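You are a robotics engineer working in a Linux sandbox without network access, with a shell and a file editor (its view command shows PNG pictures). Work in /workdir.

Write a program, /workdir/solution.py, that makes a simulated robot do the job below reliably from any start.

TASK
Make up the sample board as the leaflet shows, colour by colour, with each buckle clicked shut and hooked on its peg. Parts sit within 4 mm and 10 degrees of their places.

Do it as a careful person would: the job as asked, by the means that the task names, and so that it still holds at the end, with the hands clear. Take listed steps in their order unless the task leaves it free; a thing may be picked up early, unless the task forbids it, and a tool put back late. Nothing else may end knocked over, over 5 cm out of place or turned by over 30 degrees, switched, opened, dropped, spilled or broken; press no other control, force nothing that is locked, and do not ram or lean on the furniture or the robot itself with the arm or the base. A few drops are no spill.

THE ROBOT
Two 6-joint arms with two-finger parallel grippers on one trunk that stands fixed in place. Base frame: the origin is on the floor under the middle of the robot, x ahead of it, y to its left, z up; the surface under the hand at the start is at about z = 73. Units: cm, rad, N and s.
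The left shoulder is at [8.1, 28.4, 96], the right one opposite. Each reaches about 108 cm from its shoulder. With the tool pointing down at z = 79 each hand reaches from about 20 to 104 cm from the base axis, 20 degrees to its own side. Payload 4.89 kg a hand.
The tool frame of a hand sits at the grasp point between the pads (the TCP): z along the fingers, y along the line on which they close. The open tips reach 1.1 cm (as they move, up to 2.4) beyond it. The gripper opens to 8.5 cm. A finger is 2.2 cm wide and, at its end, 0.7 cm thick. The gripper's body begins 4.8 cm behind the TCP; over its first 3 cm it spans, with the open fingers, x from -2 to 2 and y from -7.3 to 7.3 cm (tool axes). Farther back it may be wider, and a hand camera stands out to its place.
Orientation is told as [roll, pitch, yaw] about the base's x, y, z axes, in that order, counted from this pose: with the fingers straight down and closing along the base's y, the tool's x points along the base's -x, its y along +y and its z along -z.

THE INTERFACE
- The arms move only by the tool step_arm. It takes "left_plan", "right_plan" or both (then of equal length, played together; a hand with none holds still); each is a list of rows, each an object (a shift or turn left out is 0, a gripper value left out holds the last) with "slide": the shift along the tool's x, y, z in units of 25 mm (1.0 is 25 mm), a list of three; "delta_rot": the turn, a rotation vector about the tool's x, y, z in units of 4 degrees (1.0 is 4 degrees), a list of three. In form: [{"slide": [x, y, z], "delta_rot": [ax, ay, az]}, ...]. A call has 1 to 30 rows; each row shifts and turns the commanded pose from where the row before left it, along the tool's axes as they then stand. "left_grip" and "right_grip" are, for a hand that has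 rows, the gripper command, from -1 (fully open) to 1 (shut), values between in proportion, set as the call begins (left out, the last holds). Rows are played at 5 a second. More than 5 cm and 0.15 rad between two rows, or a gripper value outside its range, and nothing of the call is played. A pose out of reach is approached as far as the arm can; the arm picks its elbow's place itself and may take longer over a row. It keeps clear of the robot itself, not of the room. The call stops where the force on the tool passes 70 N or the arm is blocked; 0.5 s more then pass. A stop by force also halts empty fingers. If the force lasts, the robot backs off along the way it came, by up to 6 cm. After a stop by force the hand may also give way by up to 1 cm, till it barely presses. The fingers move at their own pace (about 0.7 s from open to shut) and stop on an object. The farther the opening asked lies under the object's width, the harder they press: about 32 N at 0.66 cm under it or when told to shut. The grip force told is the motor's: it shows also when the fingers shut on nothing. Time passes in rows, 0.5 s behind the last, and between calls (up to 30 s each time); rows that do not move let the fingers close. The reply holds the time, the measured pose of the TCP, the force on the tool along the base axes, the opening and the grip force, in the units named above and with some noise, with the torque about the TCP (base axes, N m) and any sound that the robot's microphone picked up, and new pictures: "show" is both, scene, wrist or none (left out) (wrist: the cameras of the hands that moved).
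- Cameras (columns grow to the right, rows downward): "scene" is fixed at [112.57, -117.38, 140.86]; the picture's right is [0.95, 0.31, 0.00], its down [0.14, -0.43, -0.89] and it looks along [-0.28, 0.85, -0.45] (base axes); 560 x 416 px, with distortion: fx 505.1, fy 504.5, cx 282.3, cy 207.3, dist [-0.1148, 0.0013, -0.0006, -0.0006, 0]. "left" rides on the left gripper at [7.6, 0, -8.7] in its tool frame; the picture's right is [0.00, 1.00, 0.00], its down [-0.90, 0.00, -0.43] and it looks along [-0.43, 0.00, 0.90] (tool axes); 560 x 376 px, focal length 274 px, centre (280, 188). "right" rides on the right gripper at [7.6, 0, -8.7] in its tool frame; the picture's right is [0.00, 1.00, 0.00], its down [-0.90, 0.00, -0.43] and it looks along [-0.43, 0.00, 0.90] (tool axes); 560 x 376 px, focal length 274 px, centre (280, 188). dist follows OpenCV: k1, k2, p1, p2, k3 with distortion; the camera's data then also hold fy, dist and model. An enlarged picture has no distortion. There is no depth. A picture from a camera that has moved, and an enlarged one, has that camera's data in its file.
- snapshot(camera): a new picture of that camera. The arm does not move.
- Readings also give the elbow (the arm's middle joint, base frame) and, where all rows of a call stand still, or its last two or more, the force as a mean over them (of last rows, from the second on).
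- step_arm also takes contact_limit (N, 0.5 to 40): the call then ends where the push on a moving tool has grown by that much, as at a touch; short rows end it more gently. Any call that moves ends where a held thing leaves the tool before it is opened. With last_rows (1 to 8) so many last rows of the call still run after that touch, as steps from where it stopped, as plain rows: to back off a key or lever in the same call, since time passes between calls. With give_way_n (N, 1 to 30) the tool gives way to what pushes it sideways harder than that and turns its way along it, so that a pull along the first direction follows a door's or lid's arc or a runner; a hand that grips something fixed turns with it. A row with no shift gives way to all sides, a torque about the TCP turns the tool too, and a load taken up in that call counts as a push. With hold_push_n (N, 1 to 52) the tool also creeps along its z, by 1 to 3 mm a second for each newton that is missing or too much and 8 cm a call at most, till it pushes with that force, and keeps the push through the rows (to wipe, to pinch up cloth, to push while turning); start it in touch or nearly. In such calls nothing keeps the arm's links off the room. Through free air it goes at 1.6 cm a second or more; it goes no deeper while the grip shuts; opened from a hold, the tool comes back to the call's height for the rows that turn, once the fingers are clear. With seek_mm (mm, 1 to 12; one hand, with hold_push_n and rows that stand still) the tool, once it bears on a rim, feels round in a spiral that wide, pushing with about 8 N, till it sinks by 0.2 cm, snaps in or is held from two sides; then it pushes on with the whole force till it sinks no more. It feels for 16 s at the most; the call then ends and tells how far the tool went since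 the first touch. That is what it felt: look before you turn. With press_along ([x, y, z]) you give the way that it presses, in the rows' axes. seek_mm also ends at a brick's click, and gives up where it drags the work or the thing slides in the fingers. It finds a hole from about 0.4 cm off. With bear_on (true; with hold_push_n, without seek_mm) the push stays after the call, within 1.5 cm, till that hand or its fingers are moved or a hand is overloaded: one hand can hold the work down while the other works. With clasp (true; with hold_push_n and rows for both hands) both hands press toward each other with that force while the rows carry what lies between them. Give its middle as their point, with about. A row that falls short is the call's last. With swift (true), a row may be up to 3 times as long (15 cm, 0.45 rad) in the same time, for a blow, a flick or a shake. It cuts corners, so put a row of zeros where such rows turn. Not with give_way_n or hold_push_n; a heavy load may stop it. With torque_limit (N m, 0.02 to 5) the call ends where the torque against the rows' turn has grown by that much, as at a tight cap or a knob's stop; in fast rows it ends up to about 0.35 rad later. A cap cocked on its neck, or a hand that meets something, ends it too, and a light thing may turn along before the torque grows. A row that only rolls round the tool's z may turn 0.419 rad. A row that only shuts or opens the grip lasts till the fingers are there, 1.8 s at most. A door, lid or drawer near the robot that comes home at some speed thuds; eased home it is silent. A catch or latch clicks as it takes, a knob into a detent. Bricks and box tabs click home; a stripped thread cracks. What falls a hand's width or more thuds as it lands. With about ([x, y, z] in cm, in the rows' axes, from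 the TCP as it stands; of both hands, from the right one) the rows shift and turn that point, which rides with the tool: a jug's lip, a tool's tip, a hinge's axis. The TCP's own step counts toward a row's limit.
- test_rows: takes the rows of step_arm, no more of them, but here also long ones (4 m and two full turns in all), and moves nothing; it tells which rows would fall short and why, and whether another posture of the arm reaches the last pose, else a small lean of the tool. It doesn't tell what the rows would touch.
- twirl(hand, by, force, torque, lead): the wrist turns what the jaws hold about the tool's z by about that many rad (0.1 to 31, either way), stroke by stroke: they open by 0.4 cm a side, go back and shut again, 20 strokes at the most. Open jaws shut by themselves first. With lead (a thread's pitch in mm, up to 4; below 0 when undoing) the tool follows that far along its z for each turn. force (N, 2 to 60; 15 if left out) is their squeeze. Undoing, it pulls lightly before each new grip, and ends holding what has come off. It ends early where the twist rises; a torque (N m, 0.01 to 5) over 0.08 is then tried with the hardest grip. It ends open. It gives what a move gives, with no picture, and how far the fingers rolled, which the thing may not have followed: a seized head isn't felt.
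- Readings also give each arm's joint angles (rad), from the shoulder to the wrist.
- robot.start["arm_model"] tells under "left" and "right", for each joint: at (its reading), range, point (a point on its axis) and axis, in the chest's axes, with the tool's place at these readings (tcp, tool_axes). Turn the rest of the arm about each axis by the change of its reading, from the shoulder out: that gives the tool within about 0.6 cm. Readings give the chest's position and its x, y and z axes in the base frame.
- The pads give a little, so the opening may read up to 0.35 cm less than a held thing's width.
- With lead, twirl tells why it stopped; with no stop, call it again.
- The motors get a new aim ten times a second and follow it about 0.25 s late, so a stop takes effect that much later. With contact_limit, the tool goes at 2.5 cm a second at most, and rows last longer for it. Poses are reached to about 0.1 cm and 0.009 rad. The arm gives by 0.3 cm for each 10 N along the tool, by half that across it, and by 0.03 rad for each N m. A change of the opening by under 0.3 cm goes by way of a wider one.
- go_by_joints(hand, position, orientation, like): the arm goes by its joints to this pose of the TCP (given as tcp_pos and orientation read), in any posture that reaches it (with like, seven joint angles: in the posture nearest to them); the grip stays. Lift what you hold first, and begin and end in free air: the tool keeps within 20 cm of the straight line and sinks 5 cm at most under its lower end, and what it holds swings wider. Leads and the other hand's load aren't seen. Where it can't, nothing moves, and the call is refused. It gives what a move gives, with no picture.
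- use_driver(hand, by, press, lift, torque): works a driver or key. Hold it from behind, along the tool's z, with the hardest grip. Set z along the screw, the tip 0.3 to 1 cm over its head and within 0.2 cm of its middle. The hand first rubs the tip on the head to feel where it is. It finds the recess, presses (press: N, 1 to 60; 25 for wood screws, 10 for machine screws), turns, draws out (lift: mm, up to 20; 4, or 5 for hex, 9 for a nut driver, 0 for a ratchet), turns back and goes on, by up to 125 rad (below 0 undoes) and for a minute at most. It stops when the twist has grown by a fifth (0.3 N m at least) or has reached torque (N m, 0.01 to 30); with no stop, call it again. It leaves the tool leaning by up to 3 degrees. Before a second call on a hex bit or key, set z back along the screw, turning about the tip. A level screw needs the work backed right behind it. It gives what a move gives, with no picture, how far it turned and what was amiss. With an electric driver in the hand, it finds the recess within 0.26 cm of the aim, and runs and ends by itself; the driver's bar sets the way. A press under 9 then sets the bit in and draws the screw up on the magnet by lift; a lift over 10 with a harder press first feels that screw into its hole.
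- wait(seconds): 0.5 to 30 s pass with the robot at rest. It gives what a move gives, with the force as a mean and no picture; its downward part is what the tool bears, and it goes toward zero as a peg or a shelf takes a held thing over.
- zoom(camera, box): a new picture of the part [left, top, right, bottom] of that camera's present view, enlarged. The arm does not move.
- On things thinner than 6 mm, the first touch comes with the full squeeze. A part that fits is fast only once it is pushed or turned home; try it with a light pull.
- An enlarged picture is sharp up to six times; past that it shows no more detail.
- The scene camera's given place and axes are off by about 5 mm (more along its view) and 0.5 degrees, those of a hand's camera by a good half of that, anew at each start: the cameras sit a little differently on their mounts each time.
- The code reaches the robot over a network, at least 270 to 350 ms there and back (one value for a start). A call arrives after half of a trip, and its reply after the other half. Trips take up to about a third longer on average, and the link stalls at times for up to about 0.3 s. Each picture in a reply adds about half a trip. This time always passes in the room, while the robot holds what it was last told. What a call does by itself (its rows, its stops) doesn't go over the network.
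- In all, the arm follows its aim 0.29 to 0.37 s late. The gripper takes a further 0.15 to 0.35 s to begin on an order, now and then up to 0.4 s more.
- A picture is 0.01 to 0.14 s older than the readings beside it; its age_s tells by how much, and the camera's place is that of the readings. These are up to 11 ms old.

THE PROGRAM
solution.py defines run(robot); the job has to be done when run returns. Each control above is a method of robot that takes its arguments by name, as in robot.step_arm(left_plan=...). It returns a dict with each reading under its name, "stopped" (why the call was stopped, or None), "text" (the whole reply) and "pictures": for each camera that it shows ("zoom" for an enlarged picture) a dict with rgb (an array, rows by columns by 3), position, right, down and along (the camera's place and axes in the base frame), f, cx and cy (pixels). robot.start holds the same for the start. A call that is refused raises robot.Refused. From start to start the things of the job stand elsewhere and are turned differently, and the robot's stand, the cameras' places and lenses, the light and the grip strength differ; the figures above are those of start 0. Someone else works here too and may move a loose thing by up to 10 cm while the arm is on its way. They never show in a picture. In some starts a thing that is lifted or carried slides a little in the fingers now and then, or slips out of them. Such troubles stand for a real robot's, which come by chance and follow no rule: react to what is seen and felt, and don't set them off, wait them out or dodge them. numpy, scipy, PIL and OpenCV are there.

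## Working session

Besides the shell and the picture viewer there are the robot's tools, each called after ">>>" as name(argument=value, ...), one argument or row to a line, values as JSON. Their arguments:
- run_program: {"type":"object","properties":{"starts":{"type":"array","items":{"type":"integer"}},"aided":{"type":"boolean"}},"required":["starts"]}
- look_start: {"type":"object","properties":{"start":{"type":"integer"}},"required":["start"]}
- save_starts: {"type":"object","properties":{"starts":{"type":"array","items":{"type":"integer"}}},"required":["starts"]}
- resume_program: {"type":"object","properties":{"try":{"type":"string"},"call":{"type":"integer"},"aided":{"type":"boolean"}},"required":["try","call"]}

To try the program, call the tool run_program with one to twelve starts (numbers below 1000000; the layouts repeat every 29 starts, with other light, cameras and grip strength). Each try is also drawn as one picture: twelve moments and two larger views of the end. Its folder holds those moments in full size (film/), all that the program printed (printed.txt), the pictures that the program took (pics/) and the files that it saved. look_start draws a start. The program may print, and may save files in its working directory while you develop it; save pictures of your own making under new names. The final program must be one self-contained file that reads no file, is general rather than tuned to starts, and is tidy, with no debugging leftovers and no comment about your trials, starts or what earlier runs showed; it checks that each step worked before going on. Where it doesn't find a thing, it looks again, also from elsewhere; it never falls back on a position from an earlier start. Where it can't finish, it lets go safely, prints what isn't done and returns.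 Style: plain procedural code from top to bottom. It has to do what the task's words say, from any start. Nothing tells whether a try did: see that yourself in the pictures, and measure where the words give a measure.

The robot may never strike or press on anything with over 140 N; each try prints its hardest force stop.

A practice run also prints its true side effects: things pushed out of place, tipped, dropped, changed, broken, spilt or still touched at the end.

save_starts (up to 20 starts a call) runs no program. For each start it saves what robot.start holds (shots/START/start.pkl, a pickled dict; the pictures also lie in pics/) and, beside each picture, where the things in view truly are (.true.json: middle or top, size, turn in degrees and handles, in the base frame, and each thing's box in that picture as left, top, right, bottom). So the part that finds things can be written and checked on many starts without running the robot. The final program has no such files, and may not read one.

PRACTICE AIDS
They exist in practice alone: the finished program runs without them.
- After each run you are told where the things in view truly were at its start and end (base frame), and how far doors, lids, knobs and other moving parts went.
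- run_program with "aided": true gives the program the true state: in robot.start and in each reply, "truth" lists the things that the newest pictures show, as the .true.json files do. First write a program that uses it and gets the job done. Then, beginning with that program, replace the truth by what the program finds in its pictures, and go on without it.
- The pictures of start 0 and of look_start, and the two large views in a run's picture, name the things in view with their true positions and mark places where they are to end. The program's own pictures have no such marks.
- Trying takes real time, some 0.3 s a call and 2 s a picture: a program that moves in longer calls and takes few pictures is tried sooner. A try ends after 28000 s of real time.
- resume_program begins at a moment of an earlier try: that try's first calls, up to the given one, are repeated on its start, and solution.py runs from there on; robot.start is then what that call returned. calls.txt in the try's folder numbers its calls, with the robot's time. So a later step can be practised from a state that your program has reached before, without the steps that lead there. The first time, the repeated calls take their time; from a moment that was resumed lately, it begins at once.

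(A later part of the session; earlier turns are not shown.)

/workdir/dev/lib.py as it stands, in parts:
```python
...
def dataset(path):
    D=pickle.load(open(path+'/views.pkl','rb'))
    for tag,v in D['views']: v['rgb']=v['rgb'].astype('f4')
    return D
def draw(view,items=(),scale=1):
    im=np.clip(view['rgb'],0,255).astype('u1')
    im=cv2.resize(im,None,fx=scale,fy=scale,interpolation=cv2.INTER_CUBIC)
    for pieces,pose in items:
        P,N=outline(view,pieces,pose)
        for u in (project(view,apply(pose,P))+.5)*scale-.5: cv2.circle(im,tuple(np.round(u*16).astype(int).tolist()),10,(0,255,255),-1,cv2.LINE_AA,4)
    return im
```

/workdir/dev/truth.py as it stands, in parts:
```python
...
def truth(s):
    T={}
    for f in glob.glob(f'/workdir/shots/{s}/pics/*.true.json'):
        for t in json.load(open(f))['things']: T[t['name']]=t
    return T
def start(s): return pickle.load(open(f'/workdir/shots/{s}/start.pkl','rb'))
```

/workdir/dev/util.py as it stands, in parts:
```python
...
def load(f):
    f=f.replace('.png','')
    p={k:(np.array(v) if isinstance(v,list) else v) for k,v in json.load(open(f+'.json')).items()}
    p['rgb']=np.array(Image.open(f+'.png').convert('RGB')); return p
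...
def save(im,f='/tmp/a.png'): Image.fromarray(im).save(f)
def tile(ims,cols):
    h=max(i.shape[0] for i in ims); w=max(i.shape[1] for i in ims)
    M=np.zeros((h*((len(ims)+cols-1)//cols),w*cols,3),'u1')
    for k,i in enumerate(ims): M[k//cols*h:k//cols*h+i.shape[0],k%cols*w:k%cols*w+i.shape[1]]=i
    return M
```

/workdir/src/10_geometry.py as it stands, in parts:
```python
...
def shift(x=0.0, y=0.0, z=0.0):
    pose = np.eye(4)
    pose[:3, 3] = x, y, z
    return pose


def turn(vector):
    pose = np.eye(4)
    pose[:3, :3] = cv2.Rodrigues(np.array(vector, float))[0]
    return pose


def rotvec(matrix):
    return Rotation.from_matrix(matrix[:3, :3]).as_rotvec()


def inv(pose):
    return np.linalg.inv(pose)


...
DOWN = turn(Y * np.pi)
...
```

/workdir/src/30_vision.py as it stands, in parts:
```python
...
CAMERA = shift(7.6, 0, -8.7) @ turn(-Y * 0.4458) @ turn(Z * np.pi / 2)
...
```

```bash
cd /workdir; cat src/33_board.py src/40_plan.py dev/lib.py dev/build.py dev/truth.py dev/collect.py
```

```text
# ---------------------------------------------------------------- finding the board

FLAT = (3, 3, 1e-3, 1e-3, 1e-3, 0.5)
COARSE, FINE = (0.9, 0.6, 0.4, 0.25, 0.15, 0.1), (0.3, 0.2, 0.12, 0.1)


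def patch(colour):
    x = COLUMN[colour]
    return block(x - 2.3, x + 2.3, PATCH_Y - 0.72, PATCH_Y + 0.72, 0, 0)


def cover(world, view, without=()):
    """A mask of what hides the board: the fingers and the parts."""
    mask = np.zeros_like(view['hidden'])
    for part, pose in world['parts'].items():
        if part not in without:
            mask |= silhouette(view, SHAPES[part[1]], pose)
    margin = int(view['f'] * 0.008) + 2
    return view['hidden'] | cv2.dilate(mask, np.ones((2 * margin + 1,) * 2, np.uint8))


def board_matches(view, pose, reach, hidden):
    """Edge pairs for the colour patches and, once close, the rims of the cups."""
    white = channel(view, 'white')
    groups = [(-white, [patch(colour) for colour in COLOURS])]
    if reach < 0.22:
        groups.append((white, [lathe([(1.334, 0.86)], x, CUP_Y) for x in COLUMN.values()]))
    matches = []
    for image, pieces in groups:
        points, normals = outline(view, pieces, pose, 0.25)
        if len(points):
            matches.append(match(view, image, points, normals, pose, reach, hidden))
    return matches


def fit_board(world, views, guess, reaches=COARSE, slack=FLAT):
    masks = [cover(world, view) for view in views]
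    return fit(lambda pose, reach: [pairs for view, mask in zip(views, masks)
                                    for pairs in board_matches(view, pose, reach, mask)], guess, slack, reaches)


def blobs(view, colour, height):
    """Places (at that height) and areas (cm2) of the spots of one colour."""
    image = channel(view, colour)
    if colour == 'black':
        size = int(view['f'] / 18) * 2 + 1
        ground = cv2.resize(ndimage.percentile_filter(image[::4, ::4], 25, size=max(5, size // 2)), image.shape[::-1])
        masks = [(image - ground > level) for level in (0.16, 0.3)]
    else:
        masks = [image - np.median(image) > level for level in (0.13, 0.26)]
    found = []
    for mask in masks:
        _, _, stats, centres = cv2.connectedComponentsWithStats((mask & (view['hidden'] == 0)).astype(np.uint8))
        for stat, centre in zip(stats[1:], centres[1:]):
            point = on_level(view, centre, height)
            area = stat[cv2.CC_STAT_AREA] / pixels_per_cm(view, point) ** 2
            if stat[cv2.CC_STAT_AREA] > 8 and 1.2 < area < 110 and np.linalg.norm(point - view['pose'][:3, 3]) < 130:
                if all(np.linalg.norm(point - other) > 0.8 for other, _ in found):
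                    found.append((point, area))
    return found


def spot_board(world, view):
    """The board's pose from its row of colour patches, or None."""
    height = TABLE + BOARD_HEIGHT
    spots = {colour: [point for point, area in blobs(view, colour, height) if area < 11] for colour in COLOURS[:3]}
    best, best_score = None, 0.6
    for first, second in itertools.combinations(COLOURS[:3], 2):
        for a, b in itertools.product(spots[first], spots[second]):
            if abs(np.linalg.norm(b - a) - (COLUMN[second] - COLUMN[first])) > 1:
                continue
            guess = standing(*a, np.arctan2(*(b - a)[1::-1])) @ shift(-COLUMN[first], -PATCH_Y)
            inside, beside = (project(view, apply(guess, [(x + dx, PATCH_Y, 0) for x in COLUMN.values()]))
                              for dx in (0, 3.2))
            white = channel(view, 'white')
            if np.sum(sample(white, beside) > 1.5 * sample(white, inside, 1)) >= 3:
                pose, score = fit_board(world, [view], guess, COARSE[:4])
                if score > best_score:
                    best, best_score = pose, score
    return best


def calibrate(world, views):
    """Fits the board's pose and the cameras' mounts to views of the board from several sides."""
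    slack = np.array(FLAT + (0.3, 0.3, 0.3, 0.006, 0.006, 0.006) * 2, float)
    guess, masks = world['board'], [view['hidden'] for view in views]
    values = np.concatenate([np.zeros(6)] + [world['mounts'][hand] for hand in HANDS])

    def adopt(values):
        world['mounts'] = {'left': values[6:12], 'right': values[12:]}
        for view in views:
            view['pose'] = nudged(view['told'], world['mounts'][view['hand']])
        world['board'] = nudged(guess, values[:6])
        return world['board']

    def residuals(step):
        pose = adopt(values + step)
        return [misfit(pairs, pose) for pairs in matches]

    for reach in (1.2, 0.9, 0.6, 0.4, 0.25, 0.15, 0.1, 0.1):
        matches = [pairs for view, mask in zip(views, masks) for pairs in board_matches(view, adopt(values), reach, mask)]
        values = values + robust_step(matches, residuals, values, slack)
    errors = np.concatenate(residuals(0))
    return np.median(abs(errors))


def viewpoint(world, hand, target, range_, azimuth, tilt, roll=0.0):
    """A tool pose whose camera sees the target from that far, looking toward the azimuth,
    tilted from the vertical; None where the hand can't be there."""
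    tool = turn(Z * azimuth) @ turn(-Y * tilt) @ turn(Z * roll) @ turn(Y * 0.21) @ DOWN
    sight = turn(Z * azimuth) @ turn(-Y * tilt)
    tool = shift(*target + apply(sight, Z * range_) - apply(tool, CAMERA[:3, 3])) @ tool
    points = hand_points(8.5)
    clear, state = room(world, hand, tool, points, obstacles(world))
    low = apply(tool, points)[:, 2].min() - TABLE
    return tool if clear > 2.5 and low > 8.5 and state['bend'] > 0.35 else None


# ---------------------------------------------------------------- choosing grasps

def grasp_at(kind, point, heading, lean, lowest):
    """The tool's pose in a part's frame: the pads' middle line passes through the point,
    the camera lies opposite the heading and the pads' lower corner is at the given height."""
    tool = turn(Z * heading) @ turn(-Y * lean) @ DOWN
    back = (lowest + 1.1 * abs(np.sin(lean)) - point[2]) / -np.cos(lean) - tip_length(WIDTH[kind])
    return shift(*point) @ tool @ shift(z=back)


def grasps(kind):
    """Ways to hold an upright part, each with a cost."""
    leans = np.radians(np.arange(-50, 51, 5))
    if kind == 'toggle':
        return [(grasp_at(kind, (0, 0, 2.3), heading, lean, 1.45 - 0.6 * abs(np.sin(lean))), lean, 0)
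                for heading in np.radians(np.arange(0, 360, 15)) for lean in leans[2:-2:2]]
    if kind == 'sign':
        return [(grasp_at(kind, (x, 0, 5), heading, lean, 3.3), lean, abs(x) / 6)
                for heading in (0, np.pi) for lean in np.radians(np.arange(-65, 66, 5)) for x in (0, -2, 2, -4, 4)]
    spots = {'socket': ((1.3, 0), (-0.55, 0.3), (-1.7, 1.0)), 'clip': ((-1.7, 0),)}[kind]
    return [(grasp_at(kind, (0, y, 0.9), heading, lean, 0.2), lean, cost)
            for heading in (-np.pi / 2, np.pi / 2) for lean in leans for y, cost in spots]
import sys,glob,pickle,time; sys.path.insert(0,'/workdir/dev')
from util import save,tile
from truth import *
for f in sorted(glob.glob('/workdir/src/*.py')): exec(compile(open(f).read(),f,'exec'))
np.set_printoptions(precision=3,suppress=True,linewidth=200)
def dataset(path):
    D=pickle.load(open(path+'/views.pkl','rb'))
    for tag,v in D['views']: v['rgb']=v['rgb'].astype('f4')
    return D
def draw(view,items=(),scale=1):
    im=np.clip(view['rgb'],0,255).astype('u1')
    im=cv2.resize(im,None,fx=scale,fy=scale,interpolation=cv2.INTER_CUBIC)
    for pieces,pose in items:
        P,N=outline(view,pieces,pose)
        for u in (project(view,apply(pose,P))+.5)*scale-.5: cv2.circle(im,tuple(np.round(u*16).astype(int).tolist()),10,(0,255,255),-1,cv2.LINE_AA,4)
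    return im
import sys,glob
extra=sys.argv[1:]
files=sorted(glob.glob('/workdir/src/*.py'))
if extra and extra[0]=='--nomain': files=[f for f in files if 'main' not in f]; extra=extra[1:]
open('/workdir/solution.py','w').write(''.join(open(f).read() for f in files)+''.join('\n\n'+open(f).read() for f in extra))
import json,glob,pickle,numpy as np
def truth(s):
    T={}
    for f in glob.glob(f'/workdir/shots/{s}/pics/*.true.json'):
        for t in json.load(open(f))['things']: T[t['name']]=t
    return T
def start(s): return pickle.load(open(f'/workdir/shots/{s}/start.pkl','rb'))
import pickle
def run(robot):
    r=robot.start
    w={'robot':robot,'reply':r,'parts':{},'held':{},'mounts':{h:np.zeros(6) for h in HANDS},
       'arms':{h:read_arm(r['arm_model'][h],np.array(r['chest position'])) for h in HANDS}}
    T={t['name']:t for t in r['truth']}
    out=[]
    def shot(tag,h,pts=None):
        v=take_view(w,h,pts); v=dict(v); v['rgb']=np.round(v['rgb']).astype('u1'); v['opening']=opening_of(w,h); out.append((tag,v)); return v
    b=T['sample board']; y=b['yaw']
    ref=np.degrees(np.arctan2(*(np.array(T['yellow buckle clip']['centre'])-T['red buckle clip']['centre'])[1::-1]))
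    y=np.radians(min((y+k*90 for k in range(-4,5)),key=lambda a:abs(a-ref)))
    w['board']=B=standing(*b['centre'][:2],TABLE+BOARD_HEIGHT,y)
    w['leaflet']=standing(*b['centre'][:2],73,y)@shift(0,15)
    c=B[:3,3]
    def best(h,target,rng,az,tilt,roll=0):
        for dt,da,dr in sorted(itertools.product((0,.15,.3,.45,.6),np.arange(-3,3.1,.25),(0,5,12,20)),key=lambda k:k[0]*3+abs(k[1])+k[2]/10):
            t=viewpoint(w,h,target,rng+dr,az+da,tilt+dt,roll)
            if t is not None: return t
    order=sorted(HANDS,key=lambda h:-np.linalg.norm(w['arms'][h]['base']-c))
    for h in order:
        az=np.arctan2(*(c-w['arms'][h]['base'])[1::-1])
        for tilt,da,roll in ((.3,0,0),(.3,0,1.4),(.3,0,-1.4),(.8,.5,0)):
            t=best(h,c,28,az+da,tilt,roll)
            if t is None: continue
            travel(w,h,t); shot('cal',h,apply(B,block(-14,14,-9,7,0,0)))
    for x in (-26,0,26):
        p=apply(B,(x,0,0)); h=min(HANDS,key=lambda h:np.linalg.norm(w['arms'][h]['base']-p))
        t=best(h,p,42,y+np.pi/2,.25)
        travel(w,h,t); shot('survey',h); shot('survey2',h,around(p,17))
    for name in ['black cord toggle','red cord toggle','black buckle socket','black buckle clip','green buckle socket','yellow buckle clip','blue sign']:
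        p=np.array(T[name]['centre']); h=min(HANDS,key=lambda h:np.linalg.norm(w['arms'][h]['base']-p))
        az=np.arctan2(*(p-w['arms'][h]['base'])[1::-1])
        for tilt,da in (((.9,-.6),(.9,.6)) if 'toggle' in name else ((.7,-.9),(.7,.9)) if 'sign' in name else ((.3,0),(.8,.8))):
            t=best(h,p,25,az+da,tilt)
            try: travel(w,h,t)
            except Trouble as e: print(name,e); continue
            shot(name,h,around(p,2.6 if 'toggle' in name else 7.5 if 'sign' in name else 4.5))
    pickle.dump({'views':out,'truth':T,'board':B},open('views.pkl','wb'))
```

View /workdir/start0/pics/000_scene.png

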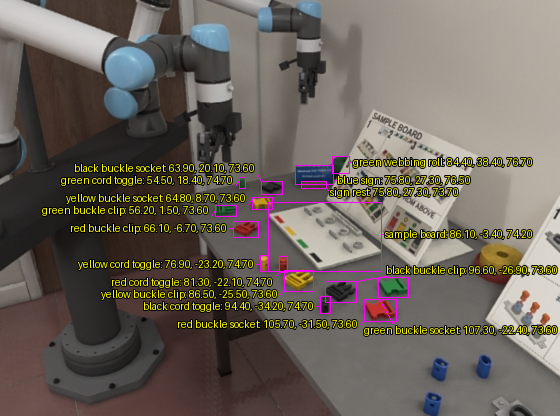

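```bash
cd /workdir; cat dev/util.py dev/mont.py; cat dev/reach2.py; ls pics runs/010_start17 runs/010_start17/pics | head -80; python3 -c "
import sys; sys.path.insert(0,'dev')
from truth import *
T=truth(0)
for k,v in T.items(): print(k,{a:b for a,b in v.items() if a!='name'})
"
```

```text
import numpy as np, cv2, json, pickle, glob
from PIL import Image
from scipy.spatial.transform import Rotation as Rot
np.set_printoptions(precision=3,suppress=True,linewidth=200)
def load(f):
    f=f.replace('.png','')
    p={k:(np.array(v) if isinstance(v,list) else v) for k,v in json.load(open(f+'.json')).items()}
    p['rgb']=np.array(Image.open(f+'.png').convert('RGB')); return p
def proj(pic,P):
    d=np.asarray(P,float)-pic['position']; z=d@pic['along']
    x=(d@pic['right'])/z; y=(d@pic['down'])/z
    if 'dist' in pic:
        k=pic['dist']; r=x*x+y*y; s=1+k[0]*r+k[1]*r*r; x,y=x*s,y*s
    return np.stack([pic['cx']+pic['f']*x,pic['cy']+pic.get('fy',pic['f'])*y],-1)
def ortho(pic,c,yaw,z,hx,hy,ppc,grid=1):
    xs=np.arange(-hx*ppc,hx*ppc+1)/ppc; ys=-np.arange(-hy*ppc,hy*ppc+1)/ppc
    X,Y=np.meshgrid(xs,ys); a=np.radians(yaw)
    P=np.stack([c[0]+X*np.cos(a)-Y*np.sin(a),c[1]+X*np.sin(a)+Y*np.cos(a),z+0*X],-1)
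    uv=(proj(pic,P)-.5).astype('f4')
    im=cv2.remap(pic['rgb'],uv[...,0],uv[...,1],cv2.INTER_CUBIC)
    if grid:
        o=im.copy()
        for x in np.arange(-int(hx/grid),int(hx/grid)+1)*grid:
            u=int(round((x+hx)*ppc)); cv2.line(o,(u,0),(u,im.shape[0]),(0,255,255),1); cv2.putText(im,'%g'%x,(u+1,10),0,.35,(0,0,255))
        for y in np.arange(-int(hy/grid),int(hy/grid)+1)*grid:
            v=int(round((hy-y)*ppc)); cv2.line(o,(0,v),(im.shape[1],v),(0,255,255),1); cv2.putText(im,'%g'%y,(0,v-1),0,.35,(0,0,255))
        im=cv2.addWeighted(im,.75,o,.25,0)
    return im
def save(im,f='/tmp/a.png'): Image.fromarray(im).save(f)
def tile(ims,cols):
    h=max(i.shape[0] for i in ims); w=max(i.shape[1] for i in ims)
    M=np.zeros((h*((len(ims)+cols-1)//cols),w*cols,3),'u1')
    for k,i in enumerate(ims): M[k//cols*h:k//cols*h+i.shape[0],k%cols*w:k%cols*w+i.shape[1]]=i
    return M
import sys
from PIL import Image, ImageDraw
out=sys.argv[1]; cols=int(sys.argv[2]); sc=float(sys.argv[3]); fs=sys.argv[4:]
ims=[Image.open(f).convert('RGB') for f in fs]
ims=[i.resize((int(i.width*sc),int(i.height*sc)),Image.LANCZOS) for i in ims]
w=max(i.width for i in ims);h=max(i.height for i in ims)
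M=Image.new('RGB',(w*cols,h*((len(ims)+cols-1)//cols)))
for k,i in enumerate(ims):
    ImageDraw.Draw(i).text((3,3),fs[k][-34:],fill=(255,0,255))
    M.paste(i,(k%cols*w,k//cols*h))
M.save(out)
import sys; sys.path.insert(0,'/workdir/dev')
from reach import *
def G(kind,width,point,heading,lean,lowest):
    tool = turn(Z * heading) @ turn(-Y * lean) @ DOWN
    back = (lowest + 1.1 * abs(np.sin(lean)) - point[2]) / -np.cos(lean) - tip_length(width)
    return shift(*point) @ tool @ shift(z=back)
cases=[(3,'red','socket'),(6,'red','socket'),(6,'black','clip'),(8,'green','socket'),(10,'red','socket'),(10,'green','socket'),(11,'red','socket'),(12,'red','socket'),(13,'red','socket'),(13,'black','clip'),(17,'green','socket'),(17,'yellow','clip'),(18,'red','socket'),(21,'red','socket'),(21,'green','socket'),(24,'red','socket'),(9,'green','socket'),(18,'green','socket'),(22,'green','socket')]
for s,c,kind in cases:
    w=true_world(s); part=(c,kind); boxes=obstacles(w,part); P=w['parts'][part]
    h='left' if s in(3,6,13,21) else 'right'
    rad=P[:2,3]-w['arms'][h]['base'][:2]
    res=[]
    for name,heads,width,spots in (('side',(-90,90),4.6,[(0,y,.9) for y in ((1.3,-.55,-1.7) if kind=='socket' else (-1.7,))]),('end',(0,180),5. if kind=='socket' else 6,[(x,0,.9) for x in ((0,-1.4,1.4) if kind=='socket' else (0,))])):
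      HP=hand_points(width+1.4)
      for skews in ((0,),(0,-8,8),(-16,16)):
        best=None; reach=False
        for lean in sorted(range(-55,56,5),key=abs):
            for hd in heads:
              for sk in skews:
                for pt in spots:
                    T=P@G(kind,width,pt,np.radians(hd+sk),np.radians(lean),.2)
                    r,st=room(w,h,T,HP,boxes); reach|=st is not None
                    if r>.15 and not best: best=lean
            if best is not None: break
        res.append('%s%d:%s'%(name,skews[-1],best if best is not None else 'col' if reach else 'far'))
    print(s,part,'dist %.1f'%np.linalg.norm(rad),'axis-radial %d'%np.degrees(wrap(yaw_of(P)+np.pi/2-np.arctan2(rad[1],rad[0]))),*res)
pics:

runs/010_start17:
calls.txt
film
film.png
pics
printed.txt
solution.py
views.pkl

runs/010_start17/pics:
000_left.json
000_left.png
000_right.json
000_right.png
000_scene.json
000_scene.png
004_zoom.json
004_zoom.png
006_zoom.json
006_zoom.png
009_zoom.json
009_zoom.png
012_zoom.json
012_zoom.png
017_zoom.json
017_zoom.png
019_zoom.json
019_zoom.png
022_zoom.json
022_zoom.png
025_zoom.json
025_zoom.png
029_left.json
029_left.png
030_zoom.json
030_zoom.png
035_right.json
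035_right.png
036_zoom.json
036_zoom.png
038_right.json
038_right.png
039_zoom.json
039_zoom.png
042_zoom.json
042_zoom.png
045_zoom.json
045_zoom.png
048_zoom.json
048_zoom.png
051_zoom.json
051_zoom.png
055_zoom.json
055_zoom.png
057_zoom.json
057_zoom.png
061_zoom.json
061_zoom.png
064_zoom.json
064_zoom.png
066_zoom.json
066_zoom.png
069_zoom.json
069_zoom.png
071_zoom.json
071_zoom.png
074_zoom.json
074_zoom.png
078_zoom.json
078_zoom.png
080_zoom.json
080_zoom.png
sample board {'centre': [86.1, -3.4, 74.2], 'size': [30.0, 17.6, 2.4], 'yaw': -47.0, 'tilt': 0, 'foot_top_z': [73.0, 75.4], 'box': [0, 134, 107, 317]}
red buckle socket {'centre': [105.7, -31.5, 73.6], 'size': [4.6, 1.3, 5.0], 'yaw': -60.0, 'tilt': 90, 'foot_top_z': [73.0, 74.3]}
red cord toggle {'centre': [81.3, -22.1, 74.7], 'size': [1.9, 1.9, 3.4], 'yaw': -133.0, 'tilt': 0, 'foot_top_z': [73.0, 76.3]}
yellow buckle socket {'centre': [64.8, 8.7, 73.6], 'size': [4.6, 1.3, 5.0], 'yaw': -55.0, 'tilt': 90, 'foot_top_z': [73.0, 74.3], 'box': [0, 49, 57, 112]}
yellow cord toggle {'centre': [76.9, -23.2, 74.7], 'size': [1.9, 1.9, 3.4], 'yaw': -127.0, 'tilt': 0, 'foot_top_z': [73.0, 76.3]}
green buckle socket {'centre': [107.3, -22.4, 73.6], 'size': [4.6, 1.3, 5.0], 'yaw': -58.0, 'tilt': 90, 'foot_top_z': [73.0, 74.3]}
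green cord toggle {'centre': [54.5, 18.4, 74.7], 'size': [1.9, 1.9, 3.4], 'yaw': -88.0, 'tilt': 0, 'foot_top_z': [73.0, 76.3]}
black buckle socket {'centre': [63.9, 20.1, 73.6], 'size': [4.6, 1.3, 5.0], 'yaw': -25.0, 'tilt': 90, 'foot_top_z': [73.0, 74.3], 'box': [90, 41, 148, 101]}
black cord toggle {'centre': [94.4, -34.2, 74.7], 'size': [1.9, 1.9, 3.4], 'yaw': 27.0, 'tilt': 0, 'foot_top_z': [73.0, 76.3]}
blue sign {'centre': [75.8, 27.3, 76.5], 'size': [12.0, 0.4, 6.0], 'yaw': 20.0, 'tilt': 0, 'foot_top_z': [73.5, 79.5], 'box': [153, 127, 218, 231]}
red buckle clip {'centre': [66.1, -6.7, 73.6], 'size': [4.6, 1.3, 6.0], 'yaw': -21.0, 'tilt': 90, 'foot_top_z': [73.0, 74.3]}
yellow buckle clip {'centre': [86.5, -25.5, 73.6], 'size': [4.6, 1.3, 6.0], 'yaw': -30.0, 'tilt': 90, 'foot_top_z': [73.0, 74.3]}
green buckle clip {'centre': [56.2, 1.5, 73.6], 'size': [4.6, 1.3, 6.0], 'yaw': -65.0, 'tilt': 90, 'foot_top_z': [73.0, 74.3]}
black buckle clip {'centre': [96.6, -26.9, 73.6], 'size': [4.6, 1.3, 6.0], 'yaw': -35.0, 'tilt': 90, 'foot_top_z': [73.0, 74.3]}
green webbing roll {'centre': [84.4, 38.4, 76.7], 'size': [9.8, 9.8, 2.5], 'yaw': 45.0, 'tilt': 0, 'foot_top_z': [75.5, 78.0], 'box': [243, 201, 318, 272]}
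sign rest {'centre': [75.8, 27.3, 73.7], 'size': [8.0, 3.6, 1.4], 'yaw': 20.0, 'tilt': 0, 'foot_top_z': [73.0, 74.4], 'box': [182, 137, 223, 197]}
```

```bash
cd /workdir; cat > /tmp/t1.py <<'E'
import sys; sys.path.insert(0,'/workdir/dev')
from lib import *
for s in (3,10,12,17,19):
    D=dataset(f'/workdir/runs/010_start{s}')
    print(s,[ (t,v['hand'][0],v['rgb'].shape[:2],round(v['f'])) for t,v in D['views']][:12])
D=dataset('/workdir/runs/010_start17')
save(tile([draw(v) for t,v in D['views'] if t=='cal'],3))
E
python3 /tmp/t1.py
```

```text
3 [('cal', 'r', (376, 560), 447), ('cal', 'r', (376, 560), 366), ('cal', 'r', (376, 560), 373), ('cal', 'r', (376, 560), 438), ('cal', 'l', (376, 560), 420), ('cal', 'l', (376, 560), 483), ('cal', 'l', (376, 560), 468), ('cal', 'l', (376, 560), 494), ('survey', 'l', (376, 560), 274), ('survey2', 'l', (376, 560), 453), ('survey', 'l', (376, 560), 274), ('survey2', 'l', (376, 560), 450)]
10 [('cal', 'l', (376, 560), 436), ('cal', 'l', (376, 560), 483), ('cal', 'l', (376, 560), 425), ('cal', 'l', (376, 560), 463), ('cal', 'r', (376, 560), 432), ('cal', 'r', (376, 560), 369), ('cal', 'r', (376, 560), 361), ('cal', 'r', (376, 560), 368), ('survey', 'l', (376, 560), 274), ('survey2', 'l', (376, 560), 538), ('survey', 'r', (376, 560), 274), ('survey2', 'r', (376, 560), 563)]
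12 [('cal', 'l', (376, 560), 438), ('cal', 'l', (376, 560), 489), ('cal', 'l', (376, 560), 439), ('cal', 'l', (376, 560), 470), ('cal', 'r', (376, 560), 433), ('cal', 'r', (376, 560), 370), ('cal', 'r', (376, 560), 361), ('cal', 'r', (376, 560), 370), ('survey', 'l', (376, 560), 274), ('survey2', 'l', (376, 560), 553), ('survey', 'r', (376, 560), 274), ('survey2', 'r', (376, 560), 563)]
17 [('cal', 'l', (376, 560), 461), ('cal', 'l', (376, 560), 487), ('cal', 'l', (376, 560), 436), ('cal', 'l', (376, 560), 473), ('cal', 'r', (376, 560), 429), ('cal', 'r', (376, 560), 373), ('cal', 'r', (376, 560), 360), ('cal', 'r', (376, 560), 371), ('survey', 'l', (376, 560), 274), ('survey2', 'l', (376, 560), 541), ('survey', 'r', (376, 560), 274), ('survey2', 'r', (376, 560), 537)]
19 [('cal', 'l', (376, 560), 443), ('cal', 'l', (376, 560), 375), ('cal', 'l', (376, 560), 363), ('cal', 'l', (376, 560), 376), ('cal', 'r', (376, 560), 450), ('cal', 'r', (376, 560), 371), ('cal', 'r', (376, 560), 374), ('cal', 'r', (376, 560), 449), ('survey', 'l', (376, 560), 274), ('survey2', 'l', (376, 560), 453), ('survey', 'r', (376, 560), 274), ('survey2', 'r', (376, 560), 450)]
```

View /tmp/a.png

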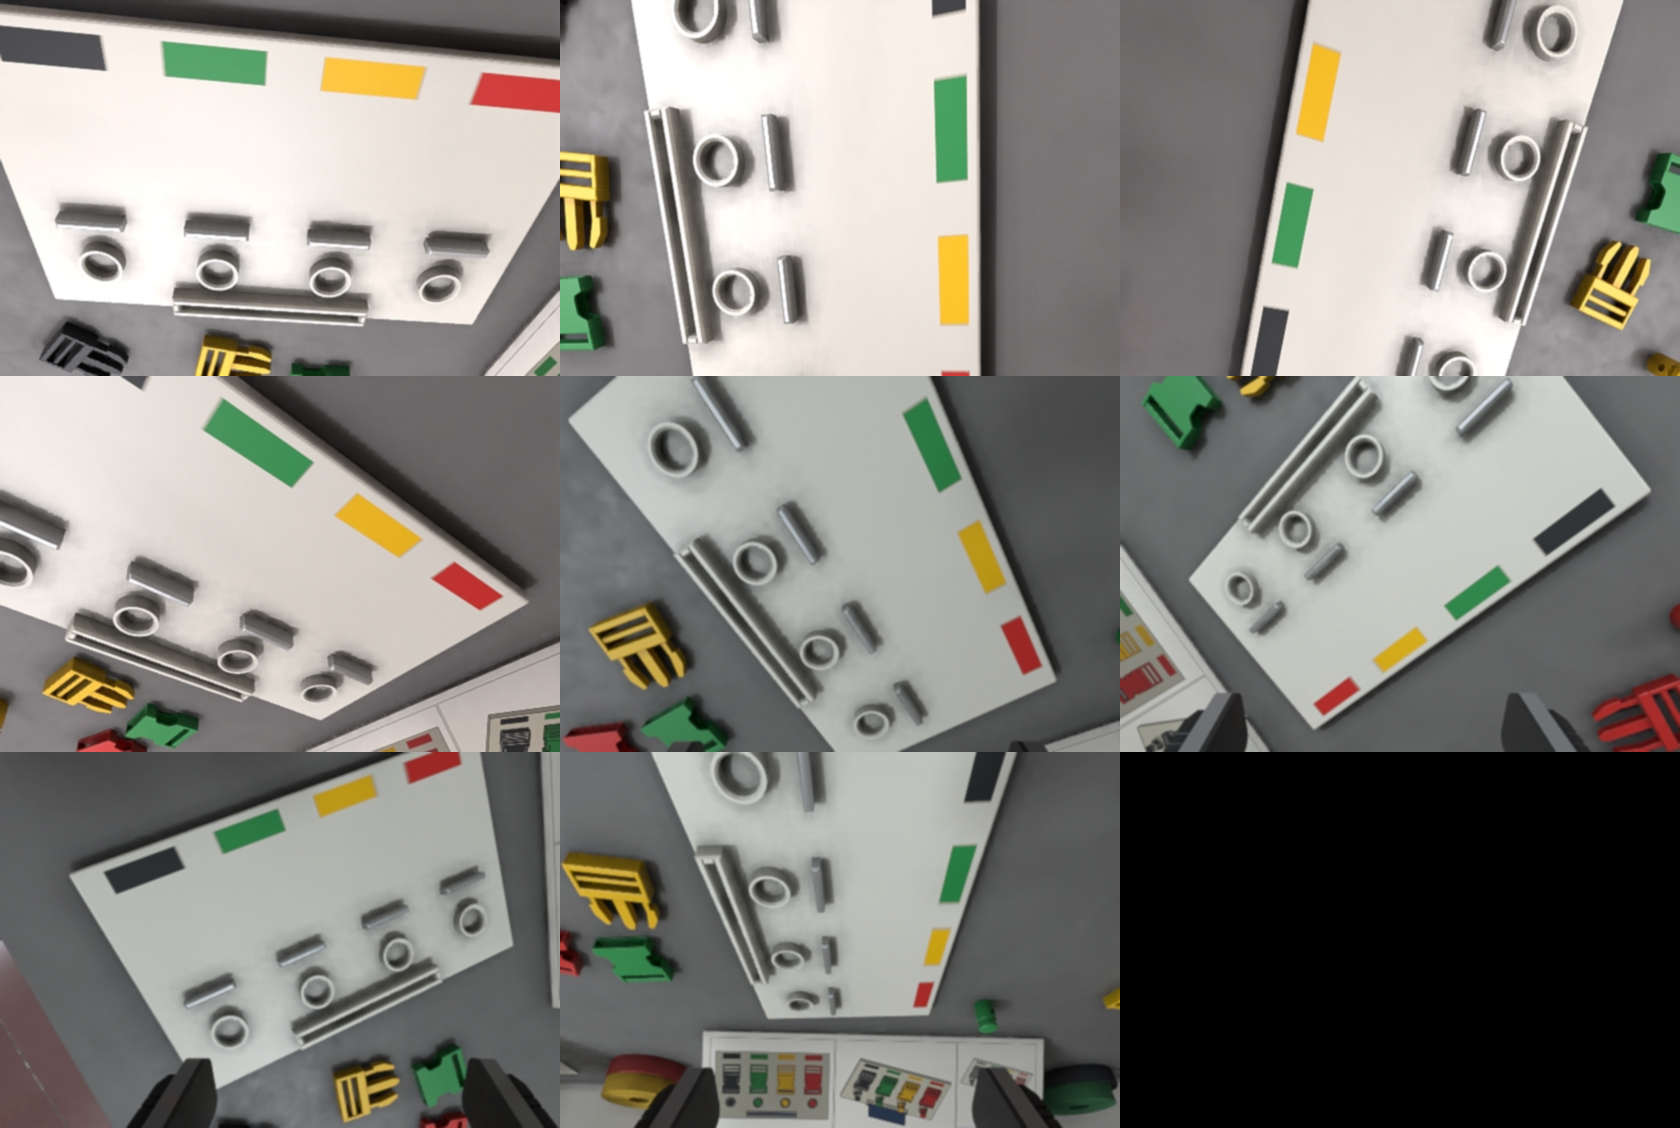

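```bash
cd /workdir; cat > /tmp/t1.py <<'E'
import sys; sys.path.insert(0,'/workdir/dev')
from lib import *
for s in range(0,29,2):
    S=start(s)
    P=S.get('pictures',S)
    out=[]
    for h in ('left','right'):
        p=P[h]
        tilt=turn(Rotation.from_euler('xyz', S[h + '_orientation']).as_rotvec())
        T=shift(*S[h+'_tcp_pos'])@tilt@DOWN
        told=np.eye(4); told[:3]=np.column_stack([p[k] for k in ('right','down','along','position')])
        C=inv(CAMERA)@inv(T)@told
        out.append((p['f'],p['cx'],p['cy'],p.get('dist'),C[:3,3].round(2),rotvec(C).round(3)))
    print(s,*out, P['scene']['position'],P['scene']['rgb'].shape)
print(list(P['left'].keys()))
E
python3 /tmp/t1.py; cat dev/fitboard.py | head -60; cat runs/010_start17/pics/004_zoom.json
```

```text
0 (273.5, 280.0, 188.0, None, array([ 0.13,  0.04, -0.07]), array([-0.   , -0.001,  0.   ])) (273.5, 280.0, 188.0, None, array([-0.01, -0.  ,  0.01]), array([ 0.   , -0.001,  0.   ])) [ 112.57 -117.38  140.86] (416, 560, 3)
2 (273.5, 280.0, 188.0, None, array([-0.08,  0.01, -0.04]), array([0.002, 0.001, 0.002])) (273.5, 280.0, 188.0, None, array([-0.03, -0.07,  0.  ]), array([0.002, 0.001, 0.002])) [ 112.69 -135.08  119.92] (416, 560, 3)
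4 (273.5, 280.0, 188.0, None, array([ 0.11, -0.06, -0.1 ]), array([ 0.001, -0.001,  0.   ])) (273.5, 280.0, 188.0, None, array([ 0.04, -0.01,  0.  ]), array([ 0.001, -0.   ,  0.001])) [ -7.06 -15.84 119.99] (416, 560, 3)
6 (273.5, 280.0, 188.0, None, array([ 0.09, -0.  , -0.04]), array([ 0.001, -0.   ,  0.   ])) (273.5, 280.0, 188.0, None, array([ 0.01, -0.03,  0.03]), array([ 0.001, -0.   ,  0.   ])) [152.57  -7.98 109.69] (416, 560, 3)
8 (273.5, 280.0, 188.0, None, array([0.02, 0.11, 0.12]), array([ 0.003, -0.001,  0.001])) (273.5, 280.0, 188.0, None, array([-0.02, -0.04,  0.  ]), array([ 0.003, -0.001,  0.001])) [124.73 -89.31 114.14] (416, 560, 3)
10 (273.5, 280.0, 188.0, None, array([ 0.09,  0.03, -0.05]), array([ 0.   , -0.001, -0.001])) (273.5, 280.0, 188.0, None, array([-0.01, -0.04,  0.03]), array([ 0.   , -0.001, -0.001])) [122.9  -86.9  115.12] (416, 560, 3)
12 (273.5, 280.0, 188.0, None, array([-0.02,  0.12, -0.03]), array([ 0.003, -0.001, -0.001])) (273.5, 280.0, 188.0, None, array([-0.02, -0.03, -0.01]), array([ 0.004, -0.001,  0.   ])) [ -8.49  22.39 113.68] (416, 560, 3)
14 (273.5, 280.0, 188.0, None, array([-0.02,  0.12, -0.02]), array([ 0.002, -0.001,  0.   ])) (273.5, 280.0, 188.0, None, array([-0.04, -0.06,  0.01]), array([ 0.002, -0.   , -0.   ])) [  68.62 -121.91  121.51] (416, 560, 3)
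16 (273.5, 280.0, 188.0, None, array([ 0.07,  0.08, -0.04]), array([ 0.001, -0.   ,  0.001])) (273.5, 280.0, 188.0, None, array([-0.01, -0.03, -0.  ]), array([ 0.001, -0.   ,  0.001])) [ -6.78  13.33 124.69] (416, 560, 3)
18 (273.5, 280.0, 188.0, None, array([ 0.04,  0.1 , -0.03]), array([ 0.001, -0.   ,  0.   ])) (273.5, 280.0, 188.0, None, array([-0.03, -0.02,  0.01]), array([0.001, 0.   , 0.   ])) [114.33 -95.09 117.  ] (416, 560, 3)
20 (273.5, 280.0, 188.0, None, array([ 0.06,  0.01, -0.02]), array([-0.   ,  0.   ,  0.001])) (273.5, 280.0, 188.0, None, array([ 0.  , -0.04,  0.02]), array([-0.   ,  0.   ,  0.001])) [ 118.24 -115.59  130.48] (416, 560, 3)
22 (273.5, 280.0, 188.0, None, array([ 0.06, -0.1 , -0.08]), array([-0.   ,  0.001, -0.   ])) (273.5, 280.0, 188.0, None, array([ 0.04, -0.06, -0.03]), array([-0.001,  0.002,  0.001])) [ 83.11 -97.25 127.72] (416, 560, 3)
24 (273.5, 280.0, 188.0, None, array([ 0.09, -0.1 , -0.08]), array([0.001, 0.   , 0.001])) (273.5, 280.0, 188.0, None, array([0., 0., 0.]), array([0.001, 0.   , 0.001])) [ 98.39 -97.31 126.87] (416, 560, 3)
26 (273.5, 280.0, 188.0, None, array([-0.07, -0.08, -0.09]), array([ 0.002,  0.   , -0.   ])) (273.5, 280.0, 188.0, None, array([ 0.01, -0.05, -0.  ]), array([ 0.002,  0.001, -0.   ])) [-19.03 -11.08 113.34] (416, 560, 3)
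28 (273.5, 280.0, 188.0, None, array([-0.08, -0.08, -0.13]), array([ 0., -0., -0.])) (273.5, 280.0, 188.0, None, array([ 0.  , -0.05, -0.03]), array([-0.,  0.,  0.])) [  68.46 -102.39  108.47] (416, 560, 3)
['position', 'right', 'down', 'along', 'f', 'cx', 'cy', 'age_s', 'rgb']
import sys; sys.path.insert(0,'/workdir/dev')
from util import *
from base import pose,rot,rz,CAM
from scipy.optimize import least_squares
from scipy.ndimage import map_coordinates
D=pickle.load(open('/workdir/runs/006_start1/board.pkl','rb'))
par=dict(top=.8,hx=15,hy=8.8,pitch=7.3,pw=2.3,py0=-8.3,py1=-6.9,cy=4.7,ch=.9,ri=1.05,ro=1.35,gy=1.45,gw=1.7,gt=.2,gh=1.3,sy=7.9,sw=6.6,st=.7,sh=1.6,si=.3,siw=6.2)
names=list(par)
def seg(a,b,n): 
    t=(np.arange(n)+.5)/n*.8+.1; a=np.array(a,float);b=np.array(b,float)
    return a+(b-a)*t[:,None], np.tile((b-a)/np.linalg.norm(b-a),(n,1))
def rect(x0,x1,y0,y1,z,n,m):
    c=[(x0,y0,z),(x1,y0,z),(x1,y1,z),(x0,y1,z)]
    return [seg(c[i],c[(i+1)%4],(n,m)[i%2]) for i in range(4)]
def circ(x,y,r,z,n=24):
    a=np.arange(n)*2*np.pi/n
    return np.c_[x+r*np.cos(a),y+r*np.sin(a),z+0*a],np.c_[-np.sin(a),np.cos(a),0*a]
def model(p):
    E=[];K=[]
    def add(es,k,s):
        for e in es: E.append(e);K.extend([(k,s)]*len(e[0]))
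    add(rect(-p['hx'],p['hx'],-p['hy'],p['hy'],p['top'],30,20),0,1)
    for i in range(4):
        x=(i-1.5)*p['pitch']
        add(rect(x-p['pw'],x+p['pw'],p['py0'],p['py1'],p['top'],10,5),1,-1)
        add([circ(x,p['cy'],p['ro'],p['top']+p['ch'])],2,1)
        add([circ(x,p['cy'],p['ri'],p['top']+p['ch'])],3,-1)
    return np.vstack([e[0] for e in E]),np.vstack([e[1] for e in E]),np.array(K)
def cam(r,pic,m):
    p,R=pose(r,'right'); q=dict(pic)
    Q=R@rot(m[3:])@R.T
    q['position']=pic['position']+R@m[:3]
    for k in('right','down','along'): q[k]=Q@pic[k]
    return q
free=['top','pitch','pw','py0','py1','cy','ch','ri','ro']
def unpack(x):
    p=dict(par); p.update(zip(free,x[10:])); return p
def world(x,P): return P@rz(x[2]).T+[x[0],x[1],73]
x=np.r_[78.3,-13.7,np.radians(-34),np.zeros(6),0,[par[k] for k in free]]
def pj(x,r,pic,P):
    c=cam(r,pic,x[3:9]); c['f']=c['f']*(1+x[9]); return proj(c,world(x,P))
if __name__=='__main__':
  for it,rng in enumerate((.7,.4,.3,.2,.15,.1,.08,.08)):
    P,T,K=model(unpack(x)); obs=[]
    for r,pic in D:
        g=cv2.GaussianBlur(pic['rgb'][...,2].astype('f4'),(0,0),1.0)
        uv=pj(x,r,pic,P); t=pj(x,r,pic,P+T*.01)-uv; t/=np.linalg.norm(t,axis=1)[:,None]; n=np.c_[t[:,1],-t[:,0]]
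        ppc=pic['f']/28; L=int(rng*ppc)+2; s=np.arange(-L,L+1)
        ok=(uv>L+2).all(1)&(uv<np.array([560,376])-L-2).all(1)
        if it<2: ok&=K[:,0]<2
        q=uv[:,None]+n[:,None]*s[None,:,None]-.5
        v=map_coordinates(g,[q[...,1],q[...,0]],order=1)
        gr=np.gradient(v,axis=1)*K[:,1:2]
        j=np.argmax(gr[:,1:-1],1)+1; i=np.arange(len(j)); a,b,c=gr[i,j-1],gr[i,j],gr[i,j+1]
        ok&=(b>3)&(b>=a)&(b>=c); o=s[j]+.5*(a-c)/np.minimum(a-2*b+c,-1e-6)
        obs.append((ok,uv+n*o[:,None],n))
    def res(x):
        P,T,K=model(unpack(x))
        return np.concatenate([((pj(x,r,pic,P)-o)*n).sum(1)[ok]*np.where(K[ok,0]==0,.3,1) for (r,pic),(ok,o,n) in zip(D,obs)]+[[x[9]*1e5]])
    sol=least_squares(res,x,loss='cauchy',f_scale=max(.5,rng*4),x_scale='jac'); x=sol.x
{"position": [73.87, -4.38, 97.43], "right": [0.5618, 0.8272, -0.002], "down": [0.5573, -0.3768, 0.7399], "along": [0.6113, -0.4169, -0.6727], "f": 461.3, "cx": 281.7, "cy": 317.1, "age_s": 0.034}
```

```bash
cd /workdir; cat > /tmp/t1.py <<'E'
import sys; sys.path.insert(0,'/workdir/dev')
from lib import *
D=pickle.load(open('/workdir/runs/006_start1/board.pkl','rb'))
for r,p in D:
    h='right'
    tilt=turn(Rotation.from_euler('xyz', r[h + '_orientation']).as_rotvec())
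    T=shift(*r[h+'_tcp_pos'])@tilt@DOWN
    told=np.eye(4); told[:3]=np.column_stack([p[k] for k in ('right','down','along','position')])
    C=inv(CAMERA)@inv(T)@told
    W=told@inv(CAMERA)
    print(r[h+'_tcp_pos'],r[h+'_orientation'],C[:3,3].round(2),rotvec(C).round(4),'world',(W[:3,3]-T[:3,3]).round(2),rotvec(W@inv(T)).round(4))
for s in range(0,29,3):
    S=start(s)
    P=S.get('pictures',S)
    out=[]
    for h in ('left','right'):
        p=P[h]
        tilt=turn(Rotation.from_euler('xyz', S[h + '_orientation']).as_rotvec())
        T=shift(*S[h+'_tcp_pos'])@tilt@DOWN
        told=np.eye(4); told[:3]=np.column_stack([p[k] for k in ('right','down','along','position')])
        W=told@inv(CAMERA)
        out+=[S[h+'_tcp_pos'],S[h+'_orientation'],(W[:3,3]-T[:3,3]).round(2),rotvec(W@inv(T)).round(4)]
    print(s,*out,S['chest position'],S['chest axes'])
E
python3 /tmp/t1.py; head -30 runs/010_start17/calls.txt
```

```text
[76.28, -16.36, 94.65] [-0.002, -0.227, 0.981] [ 0.04 -0.03  0.03] [ 0.003 -0.001  0.001] world [-0.03 -0.01 -0.07] [-0.003  0.001 -0.002]
[76.28, -16.36, 94.65] [-0.002, -0.227, 0.981] [ 0.04 -0.03  0.03] [ 0.003 -0.001  0.001] world [-0.03 -0.01 -0.07] [-0.003  0.001 -0.002]
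[76.28, -16.36, 94.65] [-0.002, -0.227, 0.981] [ 0.04 -0.03  0.03] [ 0.003 -0.001  0.001] world [-0.03 -0.01 -0.07] [-0.003  0.001 -0.002]
[74.32, -13.67, 92.45] [0.004, -0.314, -0.07] [ 0.02 -0.07  0.  ] [ 0.001 -0.002 -0.001] world [-0.05 -0.   -0.05] [-0.002  0.001 -0.001]
[74.32, -13.67, 92.45] [0.004, -0.314, -0.07] [ 0.02 -0.07  0.  ] [ 0.001 -0.002 -0.001] world [-0.05 -0.   -0.05] [-0.002  0.001 -0.001]
[74.32, -13.67, 92.45] [0.004, -0.314, -0.07] [ 0.02 -0.07  0.  ] [ 0.001 -0.002 -0.001] world [-0.05 -0.   -0.05] [-0.002  0.001 -0.001]
[78.65, -14.28, 93.03] [-0.004, -0.058, -1.122] [-0.   -0.04 -0.02] [ 0.001 -0.002 -0.   ] world [-0.04  0.03 -0.01] [ 0.     0.002 -0.001]
[78.65, -14.28, 93.03] [-0.004, -0.058, -1.122] [-0.   -0.04 -0.02] [ 0.001 -0.002 -0.   ] world [-0.04  0.03 -0.01] [ 0.     0.002 -0.001]
[78.65, -14.28, 93.03] [-0.004, -0.058, -1.122] [-0.   -0.04 -0.02] [ 0.001 -0.002 -0.   ] world [-0.04  0.03 -0.01] [ 0.     0.002 -0.001]
[79.12, -16.06, 92.75] [0.003, -0.232, 1.845] [ 0.01 -0.03  0.02] [0.002 0.    0.002] world [-0.   -0.02 -0.05] [-0.002  0.001 -0.001]
[79.12, -16.06, 92.75] [0.003, -0.232, 1.845] [ 0.01 -0.03  0.02] [0.002 0.    0.002] world [-0.   -0.02 -0.05] [-0.002  0.001 -0.001]
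[79.12, -16.06, 92.75] [0.003, -0.232, 1.845] [ 0.01 -0.03  0.02] [0.002 0.    0.002] world [-0.   -0.02 -0.05] [-0.002  0.001 -0.001]
[72.84, -21.73, 87.71] [-0.007, -0.749, 0.988] [ 0.01 -0.04  0.01] [ 0.003 -0.002  0.   ] world [-0.   -0.01 -0.08] [-0.003  0.002 -0.002]
[72.84, -21.73, 87.71] [-0.007, -0.749, 0.988] [ 0.01 -0.04  0.01] [ 0.003 -0.002  0.   ] world [-0.   -0.01 -0.08] [-0.003  0.002 -0.002]
[72.84, -21.73, 87.71] [-0.007, -0.749, 0.988] [ 0.01 -0.04  0.01] [ 0.003 -0.002  0.   ] world [-0.   -0.01 -0.08] [-0.003  0.002 -0.002]
[79.41, -9.76, 89.79] [0.0, 0.12, 1.325] [ 0.03 -0.04  0.  ] [0.004 0.    0.001] world [-0.05 -0.07 -0.04] [-0.003  0.001 -0.001]
[79.41, -9.76, 89.79] [0.0, 0.12, 1.325] [ 0.03 -0.04  0.  ] [0.004 0.    0.001] world [-0.05 -0.07 -0.04] [-0.003  0.001 -0.001]
[79.41, -9.76, 89.79] [0.0, 0.12, 1.325] [ 0.03 -0.04  0.  ] [0.004 0.    0.001] world [-0.05 -0.07 -0.04] [-0.003  0.001 -0.001]
0 [70.55, 38.39, 98.42] [0.0, 0.0, 0.0] [0.01 0.12 0.08] [-0.001 -0.    -0.   ] [66.71, -22.88, 98.41] [0.0, 0.0, 0.0] [-0.   -0.02 -0.01] [-0.001  0.    -0.001] [-0.01, 0.0, 96.0] [[1.0, -0.0002, 0.0], [0.0002, 1.0, 0.0], [0.0, 0.0, 1.0]]
3 [51.28, 60.83, 99.74] [0.0, 0.0, 0.0] [-0.15 -0.04  0.05] [-0.002  0.001  0.   ] [55.97, 2.82, 98.57] [0.0, -0.002, 0.0] [-0.01  0.02 -0.02] [-0.001  0.001  0.   ] [0.01, -0.01, 96.0] [[1.0, 0.0, 0.0], [0.0, 1.0, 0.0], [0.0, 0.0, 1.0]]
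6 [35.85, 52.27, 102.3] [0.0, 0.0, 0.0] [-0.03  0.09  0.03] [-0.     0.001 -0.   ] [55.46, 8.05, 97.97] [0.0, 0.0, 0.0] [-0.02  0.   -0.05] [-0.     0.001 -0.   ] [0.01, 0.01, 96.0] [[1.0, 0.0, 0.0], [0.0, 1.0, 0.0], [0.0, 0.0, 1.0]]
9 [58.73, 25.64, 98.51] [0.0, 0.0, 0.0] [ 0.01 -0.07  0.05] [0.001 0.001 0.001] [37.86, -62.88, 97.38] [0.0, 0.0, 0.0] [-0.06  0.   -0.02] [0.001 0.002 0.001] [-0.01, -0.01, 96.01] [[1.0, -0.0002, 0.0], [0.0002, 1.0, 0.0], [0.0, 0.0, 1.0]]
12 [55.07, 24.92, 105.1] [0.0, 0.0, 0.0] [ 0.08 -0.03  0.06] [-0.001  0.003  0.   ] [62.97, -37.01, 104.56] [0.0, -0.002, 0.0] [-0.07 -0.03 -0.03] [-0.001  0.004 -0.   ] [0.0, -0.0, 95.99] [[1.0, -0.0002, 0.0], [0.0002, 1.0, 0.0], [0.0, 0.0, 1.0]]
15 [65.12, 37.95, 106.94] [0.0, 0.0, 0.0] [0.05 0.02 0.03] [0.    0.001 0.   ] [52.98, -18.39, 105.27] [0.0, 0.0, 0.0] [-0.06  0.02 -0.03] [ 0.     0.001 -0.   ] [-0.02, 0.0, 95.99] [[1.0, -0.0002, 0.0], [0.0002, 1.0, 0.0], [0.0, 0.0, 1.0]]
18 [53.02, 18.17, 100.88] [0.0, 0.0, 0.0] [0.07 0.04 0.06] [ 0.     0.001 -0.   ] [64.42, -24.89, 101.74] [0.0, 0.0, 0.0] [-0.02 -0.03 -0.03] [ 0.001  0.001 -0.   ] [0.01, -0.0, 96.0] [[1.0, -0.0002, 0.0], [0.0002, 1.0, 0.0], [0.0, 0.0, 1.0]]
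21 [45.9, 60.68, 106.24] [0.0, 0.0, 0.0] [0.04 0.08 0.03] [-0.     0.002  0.001] [46.95, 6.71, 107.76] [0.0, 0.0, 0.0] [-0.03 -0.01 -0.04] [-0.     0.003  0.001] [-0.02, 0.0, 96.02] [[1.0, 0.0, 0.0], [0.0, 1.0, 0.0], [0.0, 0.0, 1.0]]
24 [67.08, 34.0, 98.81] [0.0, 0.0, 0.0] [-0.14  0.09  0.03] [ 0.001  0.001 -0.001] [54.89, -27.53, 103.17] [0.0, 0.0, 0.0] [-0.01 -0.   -0.01] [ 0.001  0.001 -0.001] [-0.02, -0.01, 96.01] [[1.0, -0.0002, 0.0], [0.0002, 1.0, 0.0], [0.0, 0.0, 1.0]]
27 [55.65, 21.63, 103.98] [0.0, 0.0, 0.0] [ 0.05 -0.1   0.04] [-0.001  0.001  0.   ] [70.2, -37.59, 97.0] [0.0, -0.002, 0.0] [-0.06  0.01 -0.01] [-0.     0.002 -0.   ] [0.0, 0.0, 96.02] [[1.0, -0.0002, 0.0], [0.0002, 1.0, 0.0], [0.0, 0.0, 1.0]]
1 3.3 s step_arm
2 8.6 s step_arm
3 8.9 s zoom
4 13.1 s step_arm
5 13.4 s zoom
6 20.0 s step_arm
7 20.4 s zoom
8 25.3 s step_arm
9 25.6 s zoom
10 31.9 s step_arm
11 37.1 s step_arm
12 37.4 s zoom
13 41.5 s step_arm
14 41.9 s zoom
15 48.5 s step_arm
16 48.8 s zoom
17 53.8 s step_arm
18 54.1 s zoom
19 58.8 s step_arm
20 63.4 s step_arm
21 63.7 s snapshot
22 64.2 s zoom
23 68.9 s step_arm
24 73.8 s step_arm
25 74.0 s snapshot
26 74.5 s zoom
27 77.9 s step_arm
28 78.2 s snapshot
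29 78.7 s zoom
30 84.5 s step_arm
```

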